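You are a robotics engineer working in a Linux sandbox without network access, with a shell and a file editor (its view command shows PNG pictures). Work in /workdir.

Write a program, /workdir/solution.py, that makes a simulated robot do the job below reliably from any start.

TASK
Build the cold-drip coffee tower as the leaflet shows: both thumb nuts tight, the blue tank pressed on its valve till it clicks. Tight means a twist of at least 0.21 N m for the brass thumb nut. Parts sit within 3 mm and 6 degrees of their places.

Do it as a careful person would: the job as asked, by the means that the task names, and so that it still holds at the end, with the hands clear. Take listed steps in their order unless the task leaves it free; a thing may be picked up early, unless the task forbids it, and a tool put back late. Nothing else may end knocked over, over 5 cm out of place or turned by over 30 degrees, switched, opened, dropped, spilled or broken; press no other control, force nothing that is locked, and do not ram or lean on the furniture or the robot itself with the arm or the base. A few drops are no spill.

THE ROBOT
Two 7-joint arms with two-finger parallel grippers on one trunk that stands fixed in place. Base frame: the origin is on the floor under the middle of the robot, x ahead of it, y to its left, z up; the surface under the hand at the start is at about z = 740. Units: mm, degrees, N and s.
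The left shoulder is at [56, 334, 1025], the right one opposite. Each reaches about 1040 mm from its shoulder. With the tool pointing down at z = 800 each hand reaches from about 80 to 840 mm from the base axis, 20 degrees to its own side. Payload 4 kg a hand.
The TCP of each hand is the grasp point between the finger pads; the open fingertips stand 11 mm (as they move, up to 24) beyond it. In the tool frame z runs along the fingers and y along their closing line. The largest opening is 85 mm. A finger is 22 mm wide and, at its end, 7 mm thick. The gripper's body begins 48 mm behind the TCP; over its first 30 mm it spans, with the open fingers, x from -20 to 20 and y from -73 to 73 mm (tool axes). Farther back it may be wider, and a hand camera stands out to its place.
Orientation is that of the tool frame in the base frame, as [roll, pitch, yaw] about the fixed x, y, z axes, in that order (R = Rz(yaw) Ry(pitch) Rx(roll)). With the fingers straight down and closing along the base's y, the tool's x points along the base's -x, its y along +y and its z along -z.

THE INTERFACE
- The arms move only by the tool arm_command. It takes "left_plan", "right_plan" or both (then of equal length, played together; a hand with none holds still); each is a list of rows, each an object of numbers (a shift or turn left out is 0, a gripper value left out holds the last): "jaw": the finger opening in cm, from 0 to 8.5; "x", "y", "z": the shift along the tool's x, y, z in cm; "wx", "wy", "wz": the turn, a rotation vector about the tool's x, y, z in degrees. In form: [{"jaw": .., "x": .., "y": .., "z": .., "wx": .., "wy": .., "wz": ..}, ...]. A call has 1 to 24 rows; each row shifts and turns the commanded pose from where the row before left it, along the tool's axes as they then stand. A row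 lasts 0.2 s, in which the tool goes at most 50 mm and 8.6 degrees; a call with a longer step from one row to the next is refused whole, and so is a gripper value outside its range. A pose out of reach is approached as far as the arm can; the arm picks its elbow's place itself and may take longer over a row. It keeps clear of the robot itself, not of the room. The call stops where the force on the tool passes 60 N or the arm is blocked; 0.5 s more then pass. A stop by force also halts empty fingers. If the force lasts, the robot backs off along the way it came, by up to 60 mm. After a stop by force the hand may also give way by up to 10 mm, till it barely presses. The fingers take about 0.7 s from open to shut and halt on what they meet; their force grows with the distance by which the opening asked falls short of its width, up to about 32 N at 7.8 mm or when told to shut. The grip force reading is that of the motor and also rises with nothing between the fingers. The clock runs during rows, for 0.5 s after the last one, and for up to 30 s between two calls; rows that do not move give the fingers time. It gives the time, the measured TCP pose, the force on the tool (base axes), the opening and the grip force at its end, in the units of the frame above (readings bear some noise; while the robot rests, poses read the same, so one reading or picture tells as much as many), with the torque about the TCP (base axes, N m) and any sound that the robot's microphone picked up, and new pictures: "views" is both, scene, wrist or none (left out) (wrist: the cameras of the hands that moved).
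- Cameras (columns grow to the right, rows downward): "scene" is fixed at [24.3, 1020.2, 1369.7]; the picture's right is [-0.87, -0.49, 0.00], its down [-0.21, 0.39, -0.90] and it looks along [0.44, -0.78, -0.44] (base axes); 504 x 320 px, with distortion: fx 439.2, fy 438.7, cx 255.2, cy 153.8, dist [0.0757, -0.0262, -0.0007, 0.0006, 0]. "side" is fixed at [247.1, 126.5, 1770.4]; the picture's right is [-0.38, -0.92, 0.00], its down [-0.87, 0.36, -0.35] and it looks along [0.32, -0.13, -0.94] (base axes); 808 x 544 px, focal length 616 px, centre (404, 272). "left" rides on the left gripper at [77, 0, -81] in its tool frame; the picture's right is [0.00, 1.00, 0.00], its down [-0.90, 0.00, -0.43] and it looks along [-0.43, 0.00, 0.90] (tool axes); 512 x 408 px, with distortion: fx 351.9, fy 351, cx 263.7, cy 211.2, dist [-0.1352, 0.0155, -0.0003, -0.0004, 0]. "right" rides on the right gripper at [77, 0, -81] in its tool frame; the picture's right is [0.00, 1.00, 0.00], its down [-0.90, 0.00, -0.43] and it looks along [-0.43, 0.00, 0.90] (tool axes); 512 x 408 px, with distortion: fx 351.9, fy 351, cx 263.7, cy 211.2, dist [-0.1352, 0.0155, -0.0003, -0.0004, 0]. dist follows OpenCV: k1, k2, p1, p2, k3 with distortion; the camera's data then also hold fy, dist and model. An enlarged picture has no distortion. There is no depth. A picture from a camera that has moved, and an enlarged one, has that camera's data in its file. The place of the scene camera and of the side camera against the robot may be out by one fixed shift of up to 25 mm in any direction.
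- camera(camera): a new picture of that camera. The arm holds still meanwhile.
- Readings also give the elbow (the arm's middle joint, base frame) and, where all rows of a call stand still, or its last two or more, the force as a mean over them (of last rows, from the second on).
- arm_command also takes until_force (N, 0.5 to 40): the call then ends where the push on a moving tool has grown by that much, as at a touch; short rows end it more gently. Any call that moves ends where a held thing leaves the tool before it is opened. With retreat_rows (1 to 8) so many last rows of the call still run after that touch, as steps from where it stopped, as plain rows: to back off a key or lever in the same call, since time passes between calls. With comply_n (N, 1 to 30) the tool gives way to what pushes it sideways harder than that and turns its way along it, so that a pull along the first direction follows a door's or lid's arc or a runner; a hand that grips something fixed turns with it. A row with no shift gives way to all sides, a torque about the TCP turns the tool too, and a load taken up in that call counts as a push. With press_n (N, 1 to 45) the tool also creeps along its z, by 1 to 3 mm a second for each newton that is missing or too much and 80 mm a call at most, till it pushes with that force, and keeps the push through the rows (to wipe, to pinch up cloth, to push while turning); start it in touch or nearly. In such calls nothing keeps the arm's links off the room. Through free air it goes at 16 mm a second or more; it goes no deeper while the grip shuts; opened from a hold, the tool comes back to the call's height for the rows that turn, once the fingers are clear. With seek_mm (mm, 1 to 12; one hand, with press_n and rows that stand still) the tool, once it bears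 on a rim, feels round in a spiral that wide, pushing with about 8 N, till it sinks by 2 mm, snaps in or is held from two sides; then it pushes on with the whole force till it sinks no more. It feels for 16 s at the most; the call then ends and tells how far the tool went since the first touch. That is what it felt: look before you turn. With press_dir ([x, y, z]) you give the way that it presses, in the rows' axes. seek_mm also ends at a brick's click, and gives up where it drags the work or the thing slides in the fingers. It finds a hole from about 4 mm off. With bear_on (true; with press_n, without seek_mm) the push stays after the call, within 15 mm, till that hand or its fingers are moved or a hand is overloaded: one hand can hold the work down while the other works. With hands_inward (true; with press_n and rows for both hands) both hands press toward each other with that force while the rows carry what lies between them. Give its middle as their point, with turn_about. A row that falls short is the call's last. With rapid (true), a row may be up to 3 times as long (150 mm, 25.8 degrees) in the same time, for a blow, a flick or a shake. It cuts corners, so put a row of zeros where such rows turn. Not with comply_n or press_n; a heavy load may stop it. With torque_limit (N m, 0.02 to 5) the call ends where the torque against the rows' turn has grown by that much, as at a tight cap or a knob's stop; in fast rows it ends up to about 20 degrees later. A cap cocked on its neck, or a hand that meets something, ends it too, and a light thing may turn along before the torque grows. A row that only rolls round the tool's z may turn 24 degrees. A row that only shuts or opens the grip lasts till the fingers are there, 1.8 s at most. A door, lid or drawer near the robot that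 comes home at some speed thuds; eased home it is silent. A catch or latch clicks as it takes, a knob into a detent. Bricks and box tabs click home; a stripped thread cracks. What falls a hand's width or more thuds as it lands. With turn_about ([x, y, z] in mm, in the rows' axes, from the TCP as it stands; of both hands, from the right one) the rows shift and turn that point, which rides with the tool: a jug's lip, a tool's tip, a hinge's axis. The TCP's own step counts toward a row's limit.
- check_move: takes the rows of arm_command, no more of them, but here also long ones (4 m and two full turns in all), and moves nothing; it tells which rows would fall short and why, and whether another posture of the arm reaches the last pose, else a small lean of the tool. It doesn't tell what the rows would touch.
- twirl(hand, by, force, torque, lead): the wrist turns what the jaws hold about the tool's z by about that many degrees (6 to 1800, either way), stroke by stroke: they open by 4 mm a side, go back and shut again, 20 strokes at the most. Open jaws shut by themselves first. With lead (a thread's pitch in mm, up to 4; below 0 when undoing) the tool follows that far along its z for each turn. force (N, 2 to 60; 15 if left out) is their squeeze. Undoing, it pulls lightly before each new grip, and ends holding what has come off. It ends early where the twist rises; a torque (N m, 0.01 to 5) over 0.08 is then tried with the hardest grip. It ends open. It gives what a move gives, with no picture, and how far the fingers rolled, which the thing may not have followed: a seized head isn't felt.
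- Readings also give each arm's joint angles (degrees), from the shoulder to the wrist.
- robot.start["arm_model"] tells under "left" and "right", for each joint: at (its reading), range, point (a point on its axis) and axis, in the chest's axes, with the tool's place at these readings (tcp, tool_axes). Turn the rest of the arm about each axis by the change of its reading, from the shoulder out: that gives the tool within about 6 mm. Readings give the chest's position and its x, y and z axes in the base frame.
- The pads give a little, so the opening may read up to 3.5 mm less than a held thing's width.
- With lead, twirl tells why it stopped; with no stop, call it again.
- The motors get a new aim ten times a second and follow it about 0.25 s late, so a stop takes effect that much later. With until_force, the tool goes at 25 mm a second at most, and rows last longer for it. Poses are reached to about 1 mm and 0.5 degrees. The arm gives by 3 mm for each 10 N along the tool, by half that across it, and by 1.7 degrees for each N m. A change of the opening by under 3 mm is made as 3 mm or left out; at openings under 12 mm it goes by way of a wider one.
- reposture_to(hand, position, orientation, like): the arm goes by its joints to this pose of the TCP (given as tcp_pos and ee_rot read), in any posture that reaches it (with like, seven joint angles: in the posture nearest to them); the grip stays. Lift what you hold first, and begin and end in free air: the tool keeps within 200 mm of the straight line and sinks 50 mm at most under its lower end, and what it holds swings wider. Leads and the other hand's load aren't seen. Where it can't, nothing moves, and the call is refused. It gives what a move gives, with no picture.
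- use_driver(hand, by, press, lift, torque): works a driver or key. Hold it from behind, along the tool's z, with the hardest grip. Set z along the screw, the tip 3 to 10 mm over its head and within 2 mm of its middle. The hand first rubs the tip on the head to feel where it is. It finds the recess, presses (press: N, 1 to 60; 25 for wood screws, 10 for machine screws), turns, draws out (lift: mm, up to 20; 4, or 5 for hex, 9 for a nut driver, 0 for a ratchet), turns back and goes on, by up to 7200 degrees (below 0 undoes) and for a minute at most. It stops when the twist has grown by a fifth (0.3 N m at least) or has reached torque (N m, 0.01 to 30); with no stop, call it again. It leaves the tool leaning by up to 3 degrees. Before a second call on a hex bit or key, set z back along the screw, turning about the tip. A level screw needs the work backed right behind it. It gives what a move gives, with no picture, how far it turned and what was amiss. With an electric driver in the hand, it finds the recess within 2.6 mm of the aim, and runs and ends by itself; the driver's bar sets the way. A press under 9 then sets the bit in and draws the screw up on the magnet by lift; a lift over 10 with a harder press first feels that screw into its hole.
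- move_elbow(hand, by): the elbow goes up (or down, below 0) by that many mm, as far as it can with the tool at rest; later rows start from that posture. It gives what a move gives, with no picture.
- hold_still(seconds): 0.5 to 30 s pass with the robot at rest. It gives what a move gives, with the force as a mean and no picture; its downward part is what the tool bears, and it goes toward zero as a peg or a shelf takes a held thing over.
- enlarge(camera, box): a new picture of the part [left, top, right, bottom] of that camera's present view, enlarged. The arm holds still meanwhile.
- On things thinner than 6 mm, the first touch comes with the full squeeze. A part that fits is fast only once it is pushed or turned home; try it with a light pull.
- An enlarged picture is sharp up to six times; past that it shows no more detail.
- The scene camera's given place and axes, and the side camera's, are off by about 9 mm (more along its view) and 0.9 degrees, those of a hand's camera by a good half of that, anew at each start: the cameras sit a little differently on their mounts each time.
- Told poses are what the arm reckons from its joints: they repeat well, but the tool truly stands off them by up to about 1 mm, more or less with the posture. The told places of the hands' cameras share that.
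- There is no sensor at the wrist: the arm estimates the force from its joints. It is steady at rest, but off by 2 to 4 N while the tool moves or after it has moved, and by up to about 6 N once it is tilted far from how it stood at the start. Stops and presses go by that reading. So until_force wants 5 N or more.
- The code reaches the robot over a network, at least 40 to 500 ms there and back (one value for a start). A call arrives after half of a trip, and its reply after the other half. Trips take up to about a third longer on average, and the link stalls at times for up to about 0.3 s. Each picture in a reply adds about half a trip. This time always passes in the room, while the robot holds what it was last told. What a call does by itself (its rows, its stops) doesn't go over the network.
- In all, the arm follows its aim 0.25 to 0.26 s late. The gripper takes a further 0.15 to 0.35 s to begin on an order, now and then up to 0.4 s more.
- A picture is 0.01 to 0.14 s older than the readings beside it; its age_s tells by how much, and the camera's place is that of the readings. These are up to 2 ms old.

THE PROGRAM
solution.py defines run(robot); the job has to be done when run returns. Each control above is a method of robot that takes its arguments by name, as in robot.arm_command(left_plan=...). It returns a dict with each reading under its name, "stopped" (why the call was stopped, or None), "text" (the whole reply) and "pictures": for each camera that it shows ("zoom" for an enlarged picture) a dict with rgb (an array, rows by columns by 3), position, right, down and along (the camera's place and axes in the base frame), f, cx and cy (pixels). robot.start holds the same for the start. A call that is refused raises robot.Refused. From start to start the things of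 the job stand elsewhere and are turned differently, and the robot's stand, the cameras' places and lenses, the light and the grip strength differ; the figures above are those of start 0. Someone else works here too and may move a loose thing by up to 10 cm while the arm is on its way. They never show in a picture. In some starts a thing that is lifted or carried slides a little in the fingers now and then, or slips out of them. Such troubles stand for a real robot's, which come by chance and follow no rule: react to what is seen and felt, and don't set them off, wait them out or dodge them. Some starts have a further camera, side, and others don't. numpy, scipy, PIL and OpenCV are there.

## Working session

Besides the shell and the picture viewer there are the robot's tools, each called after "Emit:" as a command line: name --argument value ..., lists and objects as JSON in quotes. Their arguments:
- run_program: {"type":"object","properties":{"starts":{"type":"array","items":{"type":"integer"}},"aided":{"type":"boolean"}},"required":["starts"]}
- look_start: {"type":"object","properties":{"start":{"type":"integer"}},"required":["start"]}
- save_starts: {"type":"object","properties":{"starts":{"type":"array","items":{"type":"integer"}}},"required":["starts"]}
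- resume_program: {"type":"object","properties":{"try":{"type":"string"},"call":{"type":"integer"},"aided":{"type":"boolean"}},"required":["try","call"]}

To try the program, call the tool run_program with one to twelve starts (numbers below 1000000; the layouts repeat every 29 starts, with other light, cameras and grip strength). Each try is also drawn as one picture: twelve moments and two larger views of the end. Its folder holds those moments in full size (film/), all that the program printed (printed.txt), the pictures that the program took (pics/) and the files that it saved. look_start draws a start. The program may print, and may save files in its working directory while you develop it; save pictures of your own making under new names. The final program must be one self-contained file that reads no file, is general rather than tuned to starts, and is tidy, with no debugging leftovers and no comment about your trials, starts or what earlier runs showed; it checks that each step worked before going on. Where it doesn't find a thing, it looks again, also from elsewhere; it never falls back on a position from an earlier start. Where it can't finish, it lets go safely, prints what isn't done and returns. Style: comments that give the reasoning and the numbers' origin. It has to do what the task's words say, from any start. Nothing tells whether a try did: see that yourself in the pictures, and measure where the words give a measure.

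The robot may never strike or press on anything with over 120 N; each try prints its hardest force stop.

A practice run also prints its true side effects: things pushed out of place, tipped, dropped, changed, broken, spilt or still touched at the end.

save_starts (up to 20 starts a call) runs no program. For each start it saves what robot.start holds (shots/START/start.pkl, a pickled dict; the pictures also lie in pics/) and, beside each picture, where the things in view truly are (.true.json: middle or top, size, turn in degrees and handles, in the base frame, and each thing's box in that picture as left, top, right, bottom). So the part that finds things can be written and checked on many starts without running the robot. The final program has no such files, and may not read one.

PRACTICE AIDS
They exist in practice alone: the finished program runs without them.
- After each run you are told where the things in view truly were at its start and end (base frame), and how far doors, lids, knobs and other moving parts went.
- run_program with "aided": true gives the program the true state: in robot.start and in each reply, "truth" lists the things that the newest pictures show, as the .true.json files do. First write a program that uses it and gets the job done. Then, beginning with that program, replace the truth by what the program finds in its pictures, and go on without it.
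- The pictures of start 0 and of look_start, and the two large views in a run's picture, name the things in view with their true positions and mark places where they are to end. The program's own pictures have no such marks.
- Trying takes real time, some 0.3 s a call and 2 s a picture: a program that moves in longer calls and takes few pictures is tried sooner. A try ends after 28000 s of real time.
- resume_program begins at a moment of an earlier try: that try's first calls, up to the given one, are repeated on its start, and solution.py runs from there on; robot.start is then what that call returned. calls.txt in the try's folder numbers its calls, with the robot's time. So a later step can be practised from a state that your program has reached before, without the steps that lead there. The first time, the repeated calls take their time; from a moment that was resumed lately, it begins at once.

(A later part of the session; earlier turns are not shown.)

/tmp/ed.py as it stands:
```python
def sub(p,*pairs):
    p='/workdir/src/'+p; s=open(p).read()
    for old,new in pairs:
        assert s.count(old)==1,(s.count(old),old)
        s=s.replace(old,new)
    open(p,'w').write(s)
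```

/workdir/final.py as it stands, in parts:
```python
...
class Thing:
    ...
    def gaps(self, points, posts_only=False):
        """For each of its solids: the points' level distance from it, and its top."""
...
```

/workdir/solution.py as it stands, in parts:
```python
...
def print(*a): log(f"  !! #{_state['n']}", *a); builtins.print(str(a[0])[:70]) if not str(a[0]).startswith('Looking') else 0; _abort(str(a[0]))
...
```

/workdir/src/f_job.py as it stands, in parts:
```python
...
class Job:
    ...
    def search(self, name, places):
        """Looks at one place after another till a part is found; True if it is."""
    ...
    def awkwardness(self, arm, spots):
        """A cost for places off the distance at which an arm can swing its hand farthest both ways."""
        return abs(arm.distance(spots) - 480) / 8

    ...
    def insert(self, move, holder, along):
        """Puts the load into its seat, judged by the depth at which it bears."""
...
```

```bash
cd /workdir; sed -n '/def plan_shunt/,/def plan(self/p' src/f_job.py; ./mk.sh final; python3 - <<'E'
import ast,re,collections
s=open('/workdir/solution.py').read(); t=ast.parse(s)
words=collections.Counter(re.findall(r'\w+',s))
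names=[n.name for n in ast.walk(t) if isinstance(n,(ast.FunctionDef,ast.ClassDef))]+[a.asname or a.name for n in ast.walk(t) if isinstance(n,(ast.Import,ast.ImportFrom)) for a in n.names]+[x.id for n in t.body if isinstance(n,ast.Assign) for tg in n.targets for x in ast.walk(tg) if isinstance(x,ast.Name)]
print('unused',[n for n in names if words[n]<2])
print([l.strip() for l in s.split('\n') if re.search(r'\b(open\(|truth|pickle|trial|debug|start \d|run \d|TODO)',l)])
print(len(s.split('\n')))
E
```

```text
    def plan_shunt(self, part):
        """For a part that is too hemmed in for a proper grip: any grip that fits, and a place in the open."""
        things, best = self.others(part), Shunt(np.inf)
        spots, score = self.free_spots(part, [part])  # something unseen may lie under it
        offsets = spaced(-60, 60, 20) if part.kind.oblong else [-7, 0, 7]  # a pad reaches 11 mm to each side
        pitches, lifts, alongs = grid(PITCHES, [-6, 0, 4, 8], offsets).T
        for arm in self.arms:
            grips = []
            for azimuth in part.yaw + np.arange(0, 360, 7.5):
                across = (part.corners() - part.middle) @ heading(azimuth + 90)
                width, middle = np.ptp(across), part.middle + (across.min() + across.max()) / 2 * heading(azimuth + 90)
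                if width < 76:
                    ways = [part.axes[:, 0] if part.kind.oblong else heading(azimuth), UP]
                    poses = pad_pose(middle + np.c_[alongs, lifts] @ ways, azimuth, pitches, width, part.bottom + 2)
                    costs = rate_poses(arm.side, poses, [width, width + 10], things) + 7 * abs(alongs / offsets[0])
                    costs += self.wariness(arm, part.middle, azimuth) + (lifts + width) / 4
                    grips.append((costs.min(), width + 10, poses[costs.argmin()]))
            cost, opening, start = min(grips, key=lambda grip: grip[0], default=(np.inf, 0, None))
            for spot in spread_out(spots, score + self.awkwardness(arm, spots), 8) if np.isfinite(cost) else []:
                along_spot = spot[2] + start[3] - part.yaw + np.array([0, 180])
                for azimuth in along_spot if part.kind.oblong else arm.bearing(spot) + np.array([-60, 0, 60]):
                    turn, foot = spin((azimuth - start[3]) * UP), np.append(part.middle[:2], part.bottom)
                    end = np.r_[np.append(spot[:2], TABLE) + turn @ (start[:3] - foot), azimuth, start[4]]
                    total = cost + rate_poses(arm.side, end[None], [opening], things)[0]
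                    if total < best.cost:
                        best = Shunt(total, arm, opening, start, end, standing(part.name, spot, spot[2]))
        return best

    def plan_nudge(self, part):
        """For a part that no grip can get at, as behind the tower: a push into the open with shut fingers."""
        things, corners, pushes, best = self.others(part), part.corners(), spaced(0, 75, 15), Shunt(np.inf)
        # Shut fingertips take up 16 mm round their middle; a part that lies askew needs more.
        azimuths, pitches, heights, backs = grid(np.arange(0, 360, 20), PITCHES[::2],
                                                 [part.bottom, part.middle[2] + 12], [20, 32]).T
        for way in heading(np.arange(0, 360, 15)):
            tips = part.middle + (((corners - part.middle) @ way).min() - backs[:, None]) * way
            starts = pad_pose(np.c_[tips[:, :2], heights], azimuths, pitches, 1, part.bottom + 2)
            gaps = np.array([next(thing.gaps(corners + pushes[:, None, None] * way))[0].min(1) for thing in things]).T
            for arm in self.arms:
                costs = rate_poses(arm.side, starts, [0], self.things) + self.wariness(arm, part.middle, azimuths)
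                for push, room in zip(pushes, gaps):
                    keep, goal = np.isfinite(costs), standing(part.name, part.middle + push * way)
                    if (room < np.minimum(gaps[0] - 2, 4)).any() or not keep.any():
                        break
                    ends = starts + (backs[:, None] + push - 12) * np.append(way, [0, 0])
                    costs[keep] = np.maximum(costs[keep], rate_poses(arm.side, ends[keep], [0], things))
                    total = (costs.min() + self.awkwardness(arm, goal.place) - min(room.min(), 50)
                             - push / 2 - min(self.inset(goal.place[None]), 0))
                    if push > 20 and total < best.cost:
                        best = Shunt(total, arm, 0, starts[costs.argmin()], ends[costs.argmin()], goal)
        return best

    def plan_rescue(self, part):
        """The next move toward having a part stand free on the table."""
        if part.kind.oblong or self.covered(part):  # however a board leans, it drops flat when it is let go
            return self.plan_shunt(part)
        move = self.plan_turn(part) if part.fallen else self.plan_relay(part, self.rate_picks(part))
        return move if move.cost < 60 else min(move, self.plan_shunt(part), key=lambda m: m.cost)

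    def plan_room(self, part):
        """For a part that no hand can take: a neighbour, or else the part itself, and the move that makes room."""
        room = [standing("base", part.middle, yaw) for yaw in (0, 90)]  # about what a hand needs
        gaps = {other: next(other.gaps(part.corners()))[0].min() for other in self.others(part, *self.tower)
                if other.name in [step[0] for step in STEPS] and not other.astray}
        for other in sorted(gaps, key=gaps.get):
            if gaps[other] < 60:
                move = self.plan_relay(other, self.rate_picks(other), keep_off=room)
                if move.arm:
                    return other, move
        move = self.plan_nudge(part)
        if not move.arm:
            raise Trouble(f"no hand can bring the {part.name} to its place")
        return part, move

    def plan(self, part, seat, holder):
unused []
[]
2089
```

```bash
cd /workdir; python3 - <<'E'
import sys
sys.path.insert(0,'/tmp')
from ed import sub
sub('f_job.py',
('''                    if (room < np.minimum(gaps[0] - 2, 4)).any() or not keep.any():
''','''                    if (room < np.minimum(gaps[0] - 2, 4)).any() or not keep.any():  # it may graze what it touches
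'''),
('''                    total = (costs.min() + self.awkwardness(arm, goal.place) - min(room.min(), 50)
''','''                    # Best is a long push that ends in the open, in easy reach and on known table.
                    total = (costs.min() + self.awkwardness(arm, goal.place) - min(room.min(), 50)
'''))
E
./mk.sh final; awk 'length>120' solution.py; python3 -c "import runpy; m=runpy.run_path('/workdir/solution.py'); print('run' in m)"; cmp solution.py final.py && echo same; md5sum solution.py; cp -r src /tmp/src_052
```

```text
True
same
869745e56aad783de68318bbbdf94c3e  solution.py
```

Emit:
run_program --starts '[20,21,22,23,24,25,26,27,28,1001,2002,3007]'

```text
start 20: the program ran to its end; ended at 1777 s after 755 calls; force stops 0; side effects: none; picture: runs/052_start20/film.png
truly, at the start (base frame, mm): tower base middle [585.0, -34.0, 849.0], turned 81.0 degrees; clear carafe middle [740.0, -116.0, 770.0], turned 14.0 degrees; black funnel middle [727.0, 12.0, 748.0], turned 11.0 degrees; dark shelf board middle [414.0, 55.0, 746.0], turned -129.0 degrees; amber grounds cup middle [410.0, 198.0, 767.0], turned -124.0 degrees; mesh filter middle [670.0, 216.0, 761.0], turned -151.0 degrees; white drip spreader middle [479.0, 344.0, 747.0], turned -39.0 degrees; pale shelf board middle [439.0, -262.0, 746.0], turned 81.0 degrees; steel drip valve middle [495.0, -448.0, 761.0], turned 64.0 degrees; wooden tank lid middle [599.0, -338.0, 752.0], turned -116.0 degrees; brass thumb nut middle [535.0, -242.0, 747.0], turned -83.0 degrees; brass thumb nut middle [596.0, -478.0, 747.0], turned -111.0 degrees; blue water tank middle [728.0, -296.0, 773.0], turned -32.0 degrees
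truly, at the end (base frame, mm): tower base middle [585.0, -34.0, 849.0], turned 81.0 degrees; clear carafe middle [585.0, -34.0, 792.0], turned 32.0 degrees; black funnel middle [585.0, -35.0, 822.0], turned -21.0 degrees; dark shelf board middle [586.0, -34.0, 858.0], turned -99.0 degrees; amber grounds cup middle [586.0, -34.0, 869.0], turned -148.0 degrees; mesh filter middle [586.0, -34.0, 866.0], turned -175.0 degrees; white drip spreader middle [586.0, -34.0, 896.0], turned -71.0 degrees; pale shelf board middle [585.0, -34.0, 942.0], turned 81.0 degrees; steel drip valve middle [585.0, -34.0, 947.0], turned 121.0 degrees; wooden tank lid middle [585.0, -34.0, 1023.0], turned -107.0 degrees; brass thumb nut middle [574.0, -103.0, 955.0], turned 64.0 degrees; brass thumb nut middle [596.0, 35.0, 955.0], turned -121.0 degrees; blue water tank middle [585.0, -34.0, 985.0], turned -4.0 degrees
Looking again: the right arm stopped on its way: stopped in row 6 (right hand): the held thing left the tool; the commanded pose is now the measured one.
Looking again: the right arm stopped on its way: stopped in row 9 (right hand): the held thing left the tool; the commanded pose is now the measured one.
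Looking again: the right arm stopped on its way: stopped in row 16 (right hand): the held thing left the tool; the commanded pose is now the measured one.
Looking again: the right arm stopped on its way: stopped in row 8 (right hand): the held thing left the tool; the commanded pose is now the measured one.
The tower stands, with both nuts tight and the tank clicked home.

start 21: the program ran to its end; ended at 1278 s after 558 calls; force stops 0; side effects: none; picture: runs/052_start21/film.png
truly, at the start (base frame, mm): tower base middle [623.0, 68.0, 849.0], turned -88.0 degrees; clear carafe middle [709.0, 311.0, 770.0], turned 3.0 degrees; black funnel middle [446.0, 380.0, 748.0], turned 156.0 degrees; dark shelf board middle [707.0, 511.0, 746.0], turned -16.0 degrees; amber grounds cup middle [744.0, 10.0, 767.0], turned -83.0 degrees; mesh filter middle [535.0, 378.0, 761.0], turned -18.0 degrees; white drip spreader middle [485.0, 145.0, 747.0], turned -114.0 degrees; pale shelf board middle [604.0, -210.0, 746.0], turned -89.0 degrees; steel drip valve middle [452.0, 26.0, 761.0], turned -59.0 degrees; wooden tank lid middle [707.0, -193.0, 752.0], turned -18.0 degrees; brass thumb nut middle [510.0, -66.0, 747.0], turned -165.0 degrees; brass thumb nut middle [496.0, -172.0, 747.0], turned 86.0 degrees; blue water tank middle [668.0, -379.0, 773.0], turned -173.0 degrees
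truly, at the end (base frame, mm): tower base middle [623.0, 68.0, 849.0], turned -88.0 degrees; clear carafe middle [624.0, 68.0, 792.0], turned -40.0 degrees; black funnel middle [624.0, 67.0, 822.0], turned 135.0 degrees; dark shelf board middle [623.0, 68.0, 858.0], turned -88.0 degrees; amber grounds cup middle [624.0, 68.0, 869.0], turned -103.0 degrees; mesh filter middle [625.0, 69.0, 866.0], turned -40.0 degrees; white drip spreader middle [624.0, 68.0, 896.0], turned -112.0 degrees; pale shelf board middle [624.0, 68.0, 942.0], turned -88.0 degrees; steel drip valve middle [624.0, 68.0, 947.0], turned -42.0 degrees; wooden tank lid middle [625.0, 68.0, 1023.0], turned -1.0 degrees; brass thumb nut middle [621.0, 138.0, 955.0], turned 178.0 degrees; brass thumb nut middle [625.0, -2.0, 955.0], turned 61.0 degrees; blue water tank middle [624.0, 68.0, 985.0], turned -141.0 degrees
Looking again: the left arm stopped on its way up: stopped in row 7 (left hand): the held thing left the tool; the commanded pose is now the measured one.
The tower stands, with both nuts tight and the tank clicked home.

start 22: the program ran to its end; ended at 1459 s after 624 calls; force stops 0; side effects: none; picture: runs/052_start22/film.png
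truly, at the start (base frame, mm): tower base middle [706.0, -205.0, 849.0], turned 137.0 degrees; clear carafe middle [562.0, 75.0, 770.0], turned -8.0 degrees; black funnel middle [685.0, 33.0, 748.0], turned 100.0 degrees; dark shelf board middle [532.0, 228.0, 746.0], turned -118.0 degrees; amber grounds cup middle [779.0, 8.0, 767.0], turned -76.0 degrees; mesh filter middle [746.0, 300.0, 761.0], turned -146.0 degrees; white drip spreader middle [773.0, 156.0, 747.0], turned -72.0 degrees; pale shelf board middle [545.0, -601.0, 746.0], turned 172.0 degrees; steel drip valve middle [535.0, -82.0, 761.0], turned 9.0 degrees; wooden tank lid middle [600.0, -457.0, 752.0], turned -134.0 degrees; brass thumb nut middle [461.0, -256.0, 747.0], turned 148.0 degrees; brass thumb nut middle [432.0, -419.0, 747.0], turned -153.0 degrees; blue water tank middle [788.0, -411.0, 773.0], turned 174.0 degrees
truly, at the end (base frame, mm): tower base middle [681.0, -242.0, 849.0], turned 113.0 degrees; clear carafe middle [682.0, -242.0, 792.0], turned -84.0 degrees; black funnel middle [683.0, -241.0, 822.0], turned 41.0 degrees; dark shelf board middle [682.0, -243.0, 858.0], turned 113.0 degrees; amber grounds cup middle [683.0, -243.0, 869.0], turned -144.0 degrees; mesh filter middle [683.0, -242.0, 866.0], turned 146.0 degrees; white drip spreader middle [683.0, -242.0, 896.0], turned -147.0 degrees; pale shelf board middle [682.0, -243.0, 942.0], turned 113.0 degrees; steel drip valve middle [681.0, -242.0, 947.0], turned -20.0 degrees; wooden tank lid middle [682.0, -242.0, 1023.0], turned -126.0 degrees; brass thumb nut middle [654.0, -178.0, 955.0], turned 114.0 degrees; brass thumb nut middle [709.0, -306.0, 955.0], turned 166.0 degrees; blue water tank middle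 [681.0, -242.0, 985.0], turned -178.0 degrees
Looking again: the filter is not where it should be.
The tower stands, with both nuts tight and the tank clicked home.

start 23: the program ran to its end; ended at 1198 s after 513 calls; force stops 0; side effects: none; picture: runs/052_start23/film.png
truly, at the start (base frame, mm): tower base middle [471.0, 58.0, 849.0], turned 27.0 degrees; clear carafe middle [404.0, 380.0, 770.0], turned -47.0 degrees; black funnel middle [733.0, 225.0, 748.0], turned -148.0 degrees; dark shelf board middle [509.0, 490.0, 746.0], turned -17.0 degrees; amber grounds cup middle [688.0, 130.0, 767.0], turned -10.0 degrees; mesh filter middle [542.0, 335.0, 761.0], turned -97.0 degrees; white drip spreader middle [431.0, 211.0, 747.0], turned 58.0 degrees; pale shelf board middle [490.0, -144.0, 746.0], turned 54.0 degrees; steel drip valve middle [445.0, -321.0, 761.0], turned -52.0 degrees; wooden tank lid middle [346.0, -138.0, 752.0], turned 108.0 degrees; brass thumb nut middle [633.0, 40.0, 747.0], turned -23.0 degrees; brass thumb nut middle [560.0, -273.0, 747.0], turned 174.0 degrees; blue water tank middle [633.0, -244.0, 773.0], turned 5.0 degrees
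truly, at the end (base frame, mm): tower base middle [471.0, 58.0, 849.0], turned 27.0 degrees; clear carafe middle [472.0, 58.0, 792.0], turned -43.0 degrees; black funnel middle [472.0, 57.0, 822.0], turned 163.0 degrees; dark shelf board middle [471.0, 58.0, 858.0], turned 27.0 degrees; amber grounds cup middle [471.0, 58.0, 869.0], turned 1.0 degrees; mesh filter middle [471.0, 58.0, 866.0], turned -108.0 degrees; white drip spreader middle [471.0, 58.0, 896.0], turned 54.0 degrees; pale shelf board middle [471.0, 58.0, 942.0], turned 26.0 degrees; steel drip valve middle [471.0, 58.0, 947.0], turned -78.0 degrees; wooden tank lid middle [472.0, 58.0, 1023.0], turned 142.0 degrees; brass thumb nut middle [408.0, 27.0, 955.0], turned -116.0 degrees; brass thumb nut middle [533.0, 89.0, 955.0], turned -172.0 degrees; blue water tank middle [471.0, 58.0, 985.0], turned 31.0 degrees
The tower stands, with both nuts tight and the tank clicked home.

start 24: the program ran to its end; ended at 1341 s after 563 calls; force stops 0; side effects: none; picture: runs/052_start24/film.png
truly, at the start (base frame, mm): tower base middle [627.0, -127.0, 849.0], turned 3.0 degrees; clear carafe middle [473.0, 50.0, 770.0], turned -13.0 degrees; black funnel middle [437.0, 199.0, 748.0], turned 31.0 degrees; dark shelf board middle [440.0, -130.0, 746.0], turned -80.0 degrees; amber grounds cup middle [653.0, 70.0, 767.0], turned -65.0 degrees; mesh filter middle [574.0, 19.0, 761.0], turned 14.0 degrees; white drip spreader middle [707.0, 217.0, 747.0], turned 44.0 degrees; pale shelf board middle [586.0, -312.0, 746.0], turned -13.0 degrees; steel drip valve middle [433.0, -449.0, 761.0], turned 76.0 degrees; wooden tank lid middle [587.0, -520.0, 752.0], turned -130.0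 degrees; brass thumb nut middle [384.0, 8.0, 747.0], turned -22.0 degrees; brass thumb nut middle [758.0, -416.0, 747.0], turned 61.0 degrees; blue water tank middle [382.0, -313.0, 773.0], turned 2.0 degrees
truly, at the end (base frame, mm): tower base middle [601.0, -124.0, 849.0], turned 4.0 degrees; clear carafe middle [602.0, -124.0, 792.0], turned -25.0 degrees; black funnel middle [603.0, -124.0, 822.0], turned 20.0 degrees; dark shelf board middle [602.0, -124.0, 858.0], turned -176.0 degrees; amber grounds cup middle [601.0, -124.0, 869.0], turned -61.0 degrees; mesh filter middle [601.0, -124.0, 866.0], turned -17.0 degrees; white drip spreader middle [601.0, -123.0, 896.0], turned 40.0 degrees; pale shelf board middle [602.0, -125.0, 942.0], turned 4.0 degrees; steel drip valve middle [602.0, -125.0, 947.0], turned 163.0 degrees; wooden tank lid middle [602.0, -124.0, 1023.0], turned -97.0 degrees; brass thumb nut middle [531.0, -129.0, 955.0], turned -75.0 degrees; brass thumb nut middle [671.0, -120.0, 955.0], turned 76.0 degrees; blue water tank middle [602.0, -125.0, 985.0], turned -1.0 degrees
Looking again: the filter is not where it should be.
The tower stands, with both nuts tight and the tank clicked home.

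start 25: the program ran to its end; ended at 1688 s after 672 calls; force stops 0; side effects: none; picture: runs/052_start25/film.png
truly, at the start (base frame, mm): tower base middle [450.0, -12.0, 849.0], turned -154.0 degrees; clear carafe middle [530.0, -180.0, 770.0], turned 149.0 degrees; black funnel middle [627.0, -10.0, 748.0], turned -31.0 degrees; dark shelf board middle [635.0, 156.0, 746.0], turned -87.0 degrees; amber grounds cup middle [778.0, 234.0, 767.0], turned 2.0 degrees; mesh filter middle [729.0, 73.0, 761.0], turned 122.0 degrees; white drip spreader middle [516.0, 319.0, 747.0], turned -146.0 degrees; pale shelf board middle [705.0, -165.0, 746.0], turned 68.0 degrees; steel drip valve middle [447.0, -182.0, 761.0], turned -21.0 degrees; wooden tank lid middle [665.0, -437.0, 752.0], turned -87.0 degrees; brass thumb nut middle [528.0, -303.0, 747.0], turned 18.0 degrees; brass thumb nut middle [668.0, -309.0, 747.0], turned -38.0 degrees; blue water tank middle [597.0, -327.0, 773.0], turned -13.0 degrees
truly, at the end (base frame, mm): tower base middle [450.0, -12.0, 849.0], turned -154.0 degrees; clear carafe middle [451.0, -13.0, 792.0], turned 174.0 degrees; black funnel middle [451.0, -12.0, 822.0], turned -3.0 degrees; dark shelf board middle [450.0, -12.0, 858.0], turned 26.0 degrees; amber grounds cup middle [451.0, -13.0, 869.0], turned -2.0 degrees; mesh filter middle [452.0, -13.0, 866.0], turned 125.0 degrees; white drip spreader middle [451.0, -13.0, 896.0], turned -143.0 degrees; pale shelf board middle [451.0, -12.0, 942.0], turned 26.0 degrees; steel drip valve middle [451.0, -12.0, 947.0], turned -17.0 degrees; wooden tank lid middle [451.0, -12.0, 1023.0], turned -39.0 degrees; brass thumb nut middle [387.0, -43.0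, 955.0], turned 81.0 degrees; brass thumb nut middle [514.0, 18.0, 955.0], turned 142.0 degrees; blue water tank middle [451.0, -12.0, 985.0], turned 43.0 degrees
Looking again: the nut is not where it should be.
Looking again: the right arm stopped on its way up: stopped in row 7 (right hand): the held thing left the tool; the commanded pose is now the measured one.
The tower stands, with both nuts tight and the tank clicked home.

start 26: the program ran to its end; ended at 1331 s after 541 calls; force stops 0; side effects: none; picture: runs/052_start26/film.png
truly, at the start (base frame, mm): tower base middle [516.0, -88.0, 849.0], turned -26.0 degrees; clear carafe middle [718.0, 46.0, 770.0], turned -31.0 degrees; black funnel middle [427.0, 284.0, 748.0], turned 77.0 degrees; dark shelf board middle [452.0, 94.0, 746.0], turned 159.0 degrees; amber grounds cup middle [716.0, -52.0, 767.0], turned 139.0 degrees; mesh filter middle [589.0, 271.0, 761.0], turned 82.0 degrees; white drip spreader middle [721.0, 302.0, 747.0], turned 97.0 degrees; pale shelf board middle [684.0, -464.0, 746.0], turned 21.0 degrees; steel drip valve middle [410.0, -240.0, 761.0], turned -50.0 degrees; wooden tank lid middle [678.0, -333.0, 752.0], turned 6.0 degrees; brass thumb nut middle [392.0, -522.0, 747.0], turned 79.0 degrees; brass thumb nut middle [616.0, -242.0, 747.0], turned 154.0 degrees; blue water tank middle [538.0, -312.0, 773.0], turned -23.0 degrees
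truly, at the end (base frame, mm): tower base middle [516.0, -88.0, 849.0], turned -26.0 degrees; clear carafe middle [517.0, -89.0, 792.0], turned -57.0 degrees; black funnel middle [517.0, -89.0, 822.0], turned 49.0 degrees; dark shelf board middle [516.0, -88.0, 858.0], turned 154.0 degrees; amber grounds cup middle [516.0, -88.0, 869.0], turned 128.0 degrees; mesh filter middle [517.0, -88.0, 866.0], turned 55.0 degrees; white drip spreader middle [517.0, -88.0, 896.0], turned 55.0 degrees; pale shelf board middle [516.0, -88.0, 942.0], turned -26.0 degrees; steel drip valve middle [516.0, -88.0, 947.0], turned -31.0 degrees; wooden tank lid middle [516.0, -88.0, 1023.0], turned 39.0 degrees; brass thumb nut middle [579.0, -119.0, 955.0], turned 89.0 degrees; brass thumb nut middle [453.0, -57.0, 955.0], turned 159.0 degrees; blue water tank middle [516.0, -88.0, 985.0], turned -8.0 degrees
Looking again: the funnel is not where it should be.
The tower stands, with both nuts tight and the tank clicked home.

start 27: the program ran to its end; ended at 1151 s after 506 calls; force stops 0; side effects: none; picture: runs/052_start27/film.png
truly, at the start (base frame, mm): tower base middle [449.0, -146.0, 849.0], turned -45.0 degrees; clear carafe middle [671.0, -10.0, 770.0], turned -69.0 degrees; black funnel middle [600.0, 91.0, 748.0], turned 78.0 degrees; dark shelf board middle [557.0, 383.0, 746.0], turned -1.0 degrees; amber grounds cup middle [709.0, 419.0, 767.0], turned 176.0 degrees; mesh filter middle [665.0, -95.0, 761.0], turned -106.0 degrees; white drip spreader middle [711.0, 173.0, 747.0], turned 15.0 degrees; pale shelf board middle [528.0, -419.0, 746.0], turned 101.0 degrees; steel drip valve middle [397.0, -320.0, 761.0], turned -112.0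 degrees; wooden tank lid middle [728.0, -312.0, 752.0], turned 96.0 degrees; brass thumb nut middle [491.0, 55.0, 747.0], turned -33.0 degrees; brass thumb nut middle [601.0, -119.0, 747.0], turned -72.0 degrees; blue water tank middle [652.0, -205.0, 773.0], turned -76.0 degrees
truly, at the end (base frame, mm): tower base middle [449.0, -146.0, 849.0], turned -45.0 degrees; clear carafe middle [448.0, -147.0, 792.0], turned -121.0 degrees; black funnel middle [448.0, -146.0, 822.0], turned 26.0 degrees; dark shelf board middle [449.0, -147.0, 858.0], turned -45.0 degrees; amber grounds cup middle [449.0, -147.0, 869.0], turned 116.0 degrees; mesh filter middle [449.0, -146.0, 866.0], turned -128.0 degrees; white drip spreader middle [450.0, -147.0, 896.0], turned -14.0 degrees; pale shelf board middle [448.0, -146.0, 942.0], turned 135.0 degrees; steel drip valve middle [449.0, -146.0, 947.0], turned -102.0 degrees; wooden tank lid middle [449.0, -146.0, 1023.0], turned 127.0 degrees; brass thumb nut middle [399.0, -97.0, 955.0], turned -54.0 degrees; brass thumb nut middle [498.0, -196.0, 955.0], turned -128.0 degrees; blue water tank middle [449.0, -146.0, 985.0], turned -60.0 degrees
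The tower stands, with both nuts tight and the tank clicked home.

start 28: the program ran to its end; ended at 1313 s after 530 calls; force stops 0; side effects: none; picture: runs/052_start28/film.png
truly, at the start (base frame, mm): tower base middle [494.0, 54.0, 849.0], turned -41.0 degrees; clear carafe middle [396.0, 305.0, 770.0], turned -11.0 degrees; black funnel middle [772.0, 353.0, 748.0], turned -56.0 degrees; dark shelf board middle [521.0, 441.0, 746.0], turned 56.0 degrees; amber grounds cup middle [682.0, -52.0, 767.0], turned 30.0 degrees; mesh filter middle [672.0, 111.0, 761.0], turned -36.0 degrees; white drip spreader middle [721.0, 237.0, 747.0], turned 109.0 degrees; pale shelf board middle [507.0, -357.0, 746.0], turned 105.0 degrees; steel drip valve middle [615.0, -369.0, 761.0], turned -61.0 degrees; wooden tank lid middle [741.0, -309.0, 752.0], turned 57.0 degrees; brass thumb nut middle [462.0, -171.0, 747.0], turned 103.0 degrees; brass thumb nut middle [489.0, -112.0, 747.0], turned 155.0 degrees; blue water tank middle [640.0, -175.0, 773.0], turned 13.0 degrees
truly, at the end (base frame, mm): tower base middle [494.0, 54.0, 849.0], turned -41.0 degrees; clear carafe middle [495.0, 54.0, 792.0], turned -60.0 degrees; black funnel middle [495.0, 54.0, 822.0], turned -134.0 degrees; dark shelf board middle [495.0, 53.0, 858.0], turned -41.0 degrees; amber grounds cup middle [494.0, 54.0, 869.0], turned 101.0 degrees; mesh filter middle [494.0, 53.0, 866.0], turned -55.0 degrees; white drip spreader middle [494.0, 53.0, 896.0], turned 69.0 degrees; pale shelf board middle [495.0, 53.0, 942.0], turned 139.0 degrees; steel drip valve middle [495.0, 54.0, 947.0], turned -19.0 degrees; wooden tank lid middle [496.0, 54.0, 1023.0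], turned 98.0 degrees; brass thumb nut middle [548.0, 8.0, 955.0], turned 73.0 degrees; brass thumb nut middle [441.0, 99.0, 955.0], turned 169.0 degrees; blue water tank middle [495.0, 54.0, 985.0], turned 40.0 degrees
The tower stands, with both nuts tight and the tank clicked home.

start 1001: the program ran to its end; ended at 1287 s after 539 calls; force stops 0; side effects: none; picture: runs/052_start1001/film.png
truly, at the start (base frame, mm): tower base middle [595.0, -107.0, 849.0], turned 85.0 degrees; clear carafe middle [739.0, -46.0, 770.0], turned -82.0 degrees; black funnel middle [443.0, 114.0, 748.0], turned 114.0 degrees; dark shelf board middle [594.0, 128.0, 746.0], turned -94.0 degrees; amber grounds cup middle [712.0, 64.0, 767.0], turned -84.0 degrees; mesh filter middle [521.0, 95.0, 761.0], turned 93.0 degrees; white drip spreader middle [742.0, 205.0, 747.0], turned 164.0 degrees; pale shelf board middle [455.0, -148.0, 746.0], turned 77.0 degrees; steel drip valve middle [750.0, -411.0, 761.0], turned -159.0 degrees; wooden tank lid middle [524.0, -319.0, 752.0], turned -135.0 degrees; brass thumb nut middle [708.0, -206.0, 747.0], turned -73.0 degrees; brass thumb nut middle [667.0, -435.0, 747.0], turned -98.0 degrees; blue water tank middle [538.0, -525.0, 773.0], turned 156.0 degrees
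truly, at the end (base frame, mm): tower base middle [595.0, -107.0, 849.0], turned 85.0 degrees; clear carafe middle [596.0, -107.0, 792.0], turned -32.0 degrees; black funnel middle [596.0, -108.0, 822.0], turned 117.0 degrees; dark shelf board middle [595.0, -107.0, 858.0], turned -95.0 degrees; amber grounds cup middle [594.0, -107.0, 869.0], turned -115.0 degrees; mesh filter middle [595.0, -106.0, 866.0], turned 73.0 degrees; white drip spreader middle [594.0, -107.0, 896.0], turned 122.0 degrees; pale shelf board middle [596.0, -106.0, 942.0], turned 85.0 degrees; steel drip valve middle [596.0, -107.0, 947.0], turned -126.0 degrees; wooden tank lid middle [596.0, -106.0, 1023.0], turned -124.0 degrees; brass thumb nut middle [589.0, -177.0, 955.0], turned -84.0 degrees; brass thumb nut middle [601.0, -37.0, 955.0], turned -87.0 degrees; blue water tank middle [596.0, -107.0, 985.0], turned -164.0 degrees
Looking again: the right arm stopped on its way up: stopped in row 7 (right hand): the held thing left the tool; the commanded pose is now the measured one.
The tower stands, with both nuts tight and the tank clicked home.

start 2002: the program ran to its end; ended at 1401 s after 598 calls; force stops 0; side effects: none; picture: runs/052_start2002/film.png
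truly, at the start (base frame, mm): tower base middle [685.0, -262.0, 849.0], turned 96.0 degrees; clear carafe middle [801.0, 9.0, 770.0], turned 87.0 degrees; black funnel middle [465.0, 48.0, 748.0], turned 38.0 degrees; dark shelf board middle [734.0, 131.0, 746.0], turned -161.0 degrees; amber grounds cup middle [556.0, 310.0, 767.0], turned 171.0 degrees; mesh filter middle [705.0, 296.0, 761.0], turned -161.0 degrees; white drip spreader middle [571.0, 142.0, 747.0], turned 41.0 degrees; pale shelf board middle [613.0, -501.0, 746.0], turned -3.0 degrees; steel drip valve middle [567.0, -394.0, 761.0], turned -153.0 degrees; wooden tank lid middle [716.0, -66.0, 752.0], turned -101.0 degrees; brass thumb nut middle [598.0, -62.0, 747.0], turned -24.0 degrees; brass thumb nut middle [520.0, -97.0, 747.0], turned -78.0 degrees; blue water tank middle [519.0, -300.0, 773.0], turned -140.0 degrees
truly, at the end (base frame, mm): tower base middle [685.0, -262.0, 849.0], turned 96.0 degrees; clear carafe middle [685.0, -261.0, 792.0], turned 122.0 degrees; black funnel middle [685.0, -262.0, 822.0], turned 29.0 degrees; dark shelf board middle [685.0, -262.0, 858.0], turned -84.0 degrees; amber grounds cup middle [686.0, -262.0, 869.0], turned 180.0 degrees; mesh filter middle [686.0, -262.0, 866.0], turned 167.0 degrees; white drip spreader middle [686.0, -262.0, 896.0], turned 46.0 degrees; pale shelf board middle [685.0, -263.0, 942.0], turned 96.0 degrees; steel drip valve middle [685.0, -263.0, 947.0], turned 161.0 degrees; wooden tank lid middle [685.0, -263.0, 1023.0], turned -118.0 degrees; brass thumb nut middle [678.0, -192.0, 955.0], turned -44.0 degrees; brass thumb nut middle [692.0, -331.0, 955.0], turned -129.0 degrees; blue water tank middle [685.0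, -263.0, 985.0], turned -149.0 degrees
The tower stands, with both nuts tight and the tank clicked home.

start 3007: the program ran to its end; ended at 1390 s after 552 calls; force stops 0; side effects: none; picture: runs/052_start3007/film.png
truly, at the start (base frame, mm): tower base middle [585.0, -34.0, 849.0], turned 81.0 degrees; clear carafe middle [740.0, -116.0, 770.0], turned 14.0 degrees; black funnel middle [727.0, 12.0, 748.0], turned 11.0 degrees; dark shelf board middle [414.0, 55.0, 746.0], turned -129.0 degrees; amber grounds cup middle [410.0, 198.0, 767.0], turned -124.0 degrees; mesh filter middle [670.0, 216.0, 761.0], turned -151.0 degrees; white drip spreader middle [479.0, 344.0, 747.0], turned -39.0 degrees; pale shelf board middle [439.0, -262.0, 746.0], turned 81.0 degrees; steel drip valve middle [495.0, -448.0, 761.0], turned 64.0 degrees; wooden tank lid middle [599.0, -338.0, 752.0], turned -116.0 degrees; brass thumb nut middle [535.0, -242.0, 747.0], turned -83.0 degrees; brass thumb nut middle [596.0, -478.0, 747.0], turned -111.0 degrees; blue water tank middle [728.0, -296.0, 773.0], turned -32.0 degrees
truly, at the end (base frame, mm): tower base middle [585.0, -34.0, 849.0], turned 81.0 degrees; clear carafe middle [586.0, -33.0, 792.0], turned 35.0 degrees; black funnel middle [586.0, -34.0, 822.0], turned 24.0 degrees; dark shelf board middle [586.0, -34.0, 858.0], turned -99.0 degrees; amber grounds cup middle [585.0, -34.0, 869.0], turned -148.0 degrees; mesh filter middle [585.0, -34.0, 866.0], turned -174.0 degrees; white drip spreader middle [585.0, -34.0, 896.0], turned -71.0 degrees; pale shelf board middle [585.0, -35.0, 942.0], turned 81.0 degrees; steel drip valve middle [585.0, -34.0, 947.0], turned 115.0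 degrees; wooden tank lid middle [586.0, -34.0, 1023.0], turned -94.0 degrees; brass thumb nut middle [574.0, -103.0, 955.0], turned -88.0 degrees; brass thumb nut middle [596.0, 35.0, 955.0], turned -80.0 degrees; blue water tank middle [585.0, -34.0, 985.0], turned -4.0 degrees
The tower stands, with both nuts tight and the tank clicked home.
```

```bash
cd /workdir; ls runs/052_start20 runs/052_start20/film | head -30; grep -c twirl runs/052_*/calls.txt; grep twirl runs/052_start20/calls.txt | tail -2; grep -h "twirl" runs/046_start215/log.txt | tail -3 | cut -c1-260; grep -h "heard" runs/046_start215/log.txt | cut -c1-160; md5sum solution.py
```

```text
runs/052_start20:
calls.txt
film
film.png
pics
printed.txt
solution.py

runs/052_start20/film:
00_0s.png
01_70s.png
02_110s.png
03_199s.png
04_277s.png
05_426s.png
06_597s.png
07_864s.png
08_1021s.png
09_1261s.png
10_1480s.png
11_1777s.png
runs/052_start1001/calls.txt:34
runs/052_start20/calls.txt:34
runs/052_start2002/calls.txt:34
runs/052_start21/calls.txt:34
runs/052_start22/calls.txt:34
runs/052_start23/calls.txt:34
runs/052_start24/calls.txt:34
runs/052_start25/calls.txt:34
runs/052_start26/calls.txt:34
runs/052_start27/calls.txt:34
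runs/052_start28/calls.txt:34
runs/052_start3007/calls.txt:34
600 1500.5 s twirl
602 1515.9 s twirl
      #489 twirl ['fingers rolled: 140.0', 'strokes: 2'] F [0.1, -0.9, -0.4] [0.21, -0.01, -0.08] [633.2, -25.3, 975.2] 42.0 [30.5, 52.8, 9.2, 36.2, -7.3, 91.5, -66.6]
      #491 twirl ['fingers rolled: 68.0', 'strokes: 3', 'stopped: the twist at the wrist rose to the torque asked for'] F [1.1, -1.6, -0.5] [0.18, 0.04, -0.3] [633.1, -25.7, 974.9] 41.5 [27.9, 52.9, 0.4, 36.1, -0.3, 91.2, -17.7]
      #493 twirl ['fingers rolled: 20.0', 'strokes: 1'] F [0.5, -0.5, 0.0] [0.1, 0.13, 0.07] [633.9, -25.7, 974.6] 42.0 [27.5, 53.0, -1.0, 35.9, 0.7, 91.2, -10.1]
      #557 arm_command ['heard: snap'] F [-2.7, -2.1, 28.8] [0.28, 0.35, 0.13] [563.4, -31.0, 1039.1] 46.0 
869745e56aad783de68318bbbdf94c3e  solution.py
```

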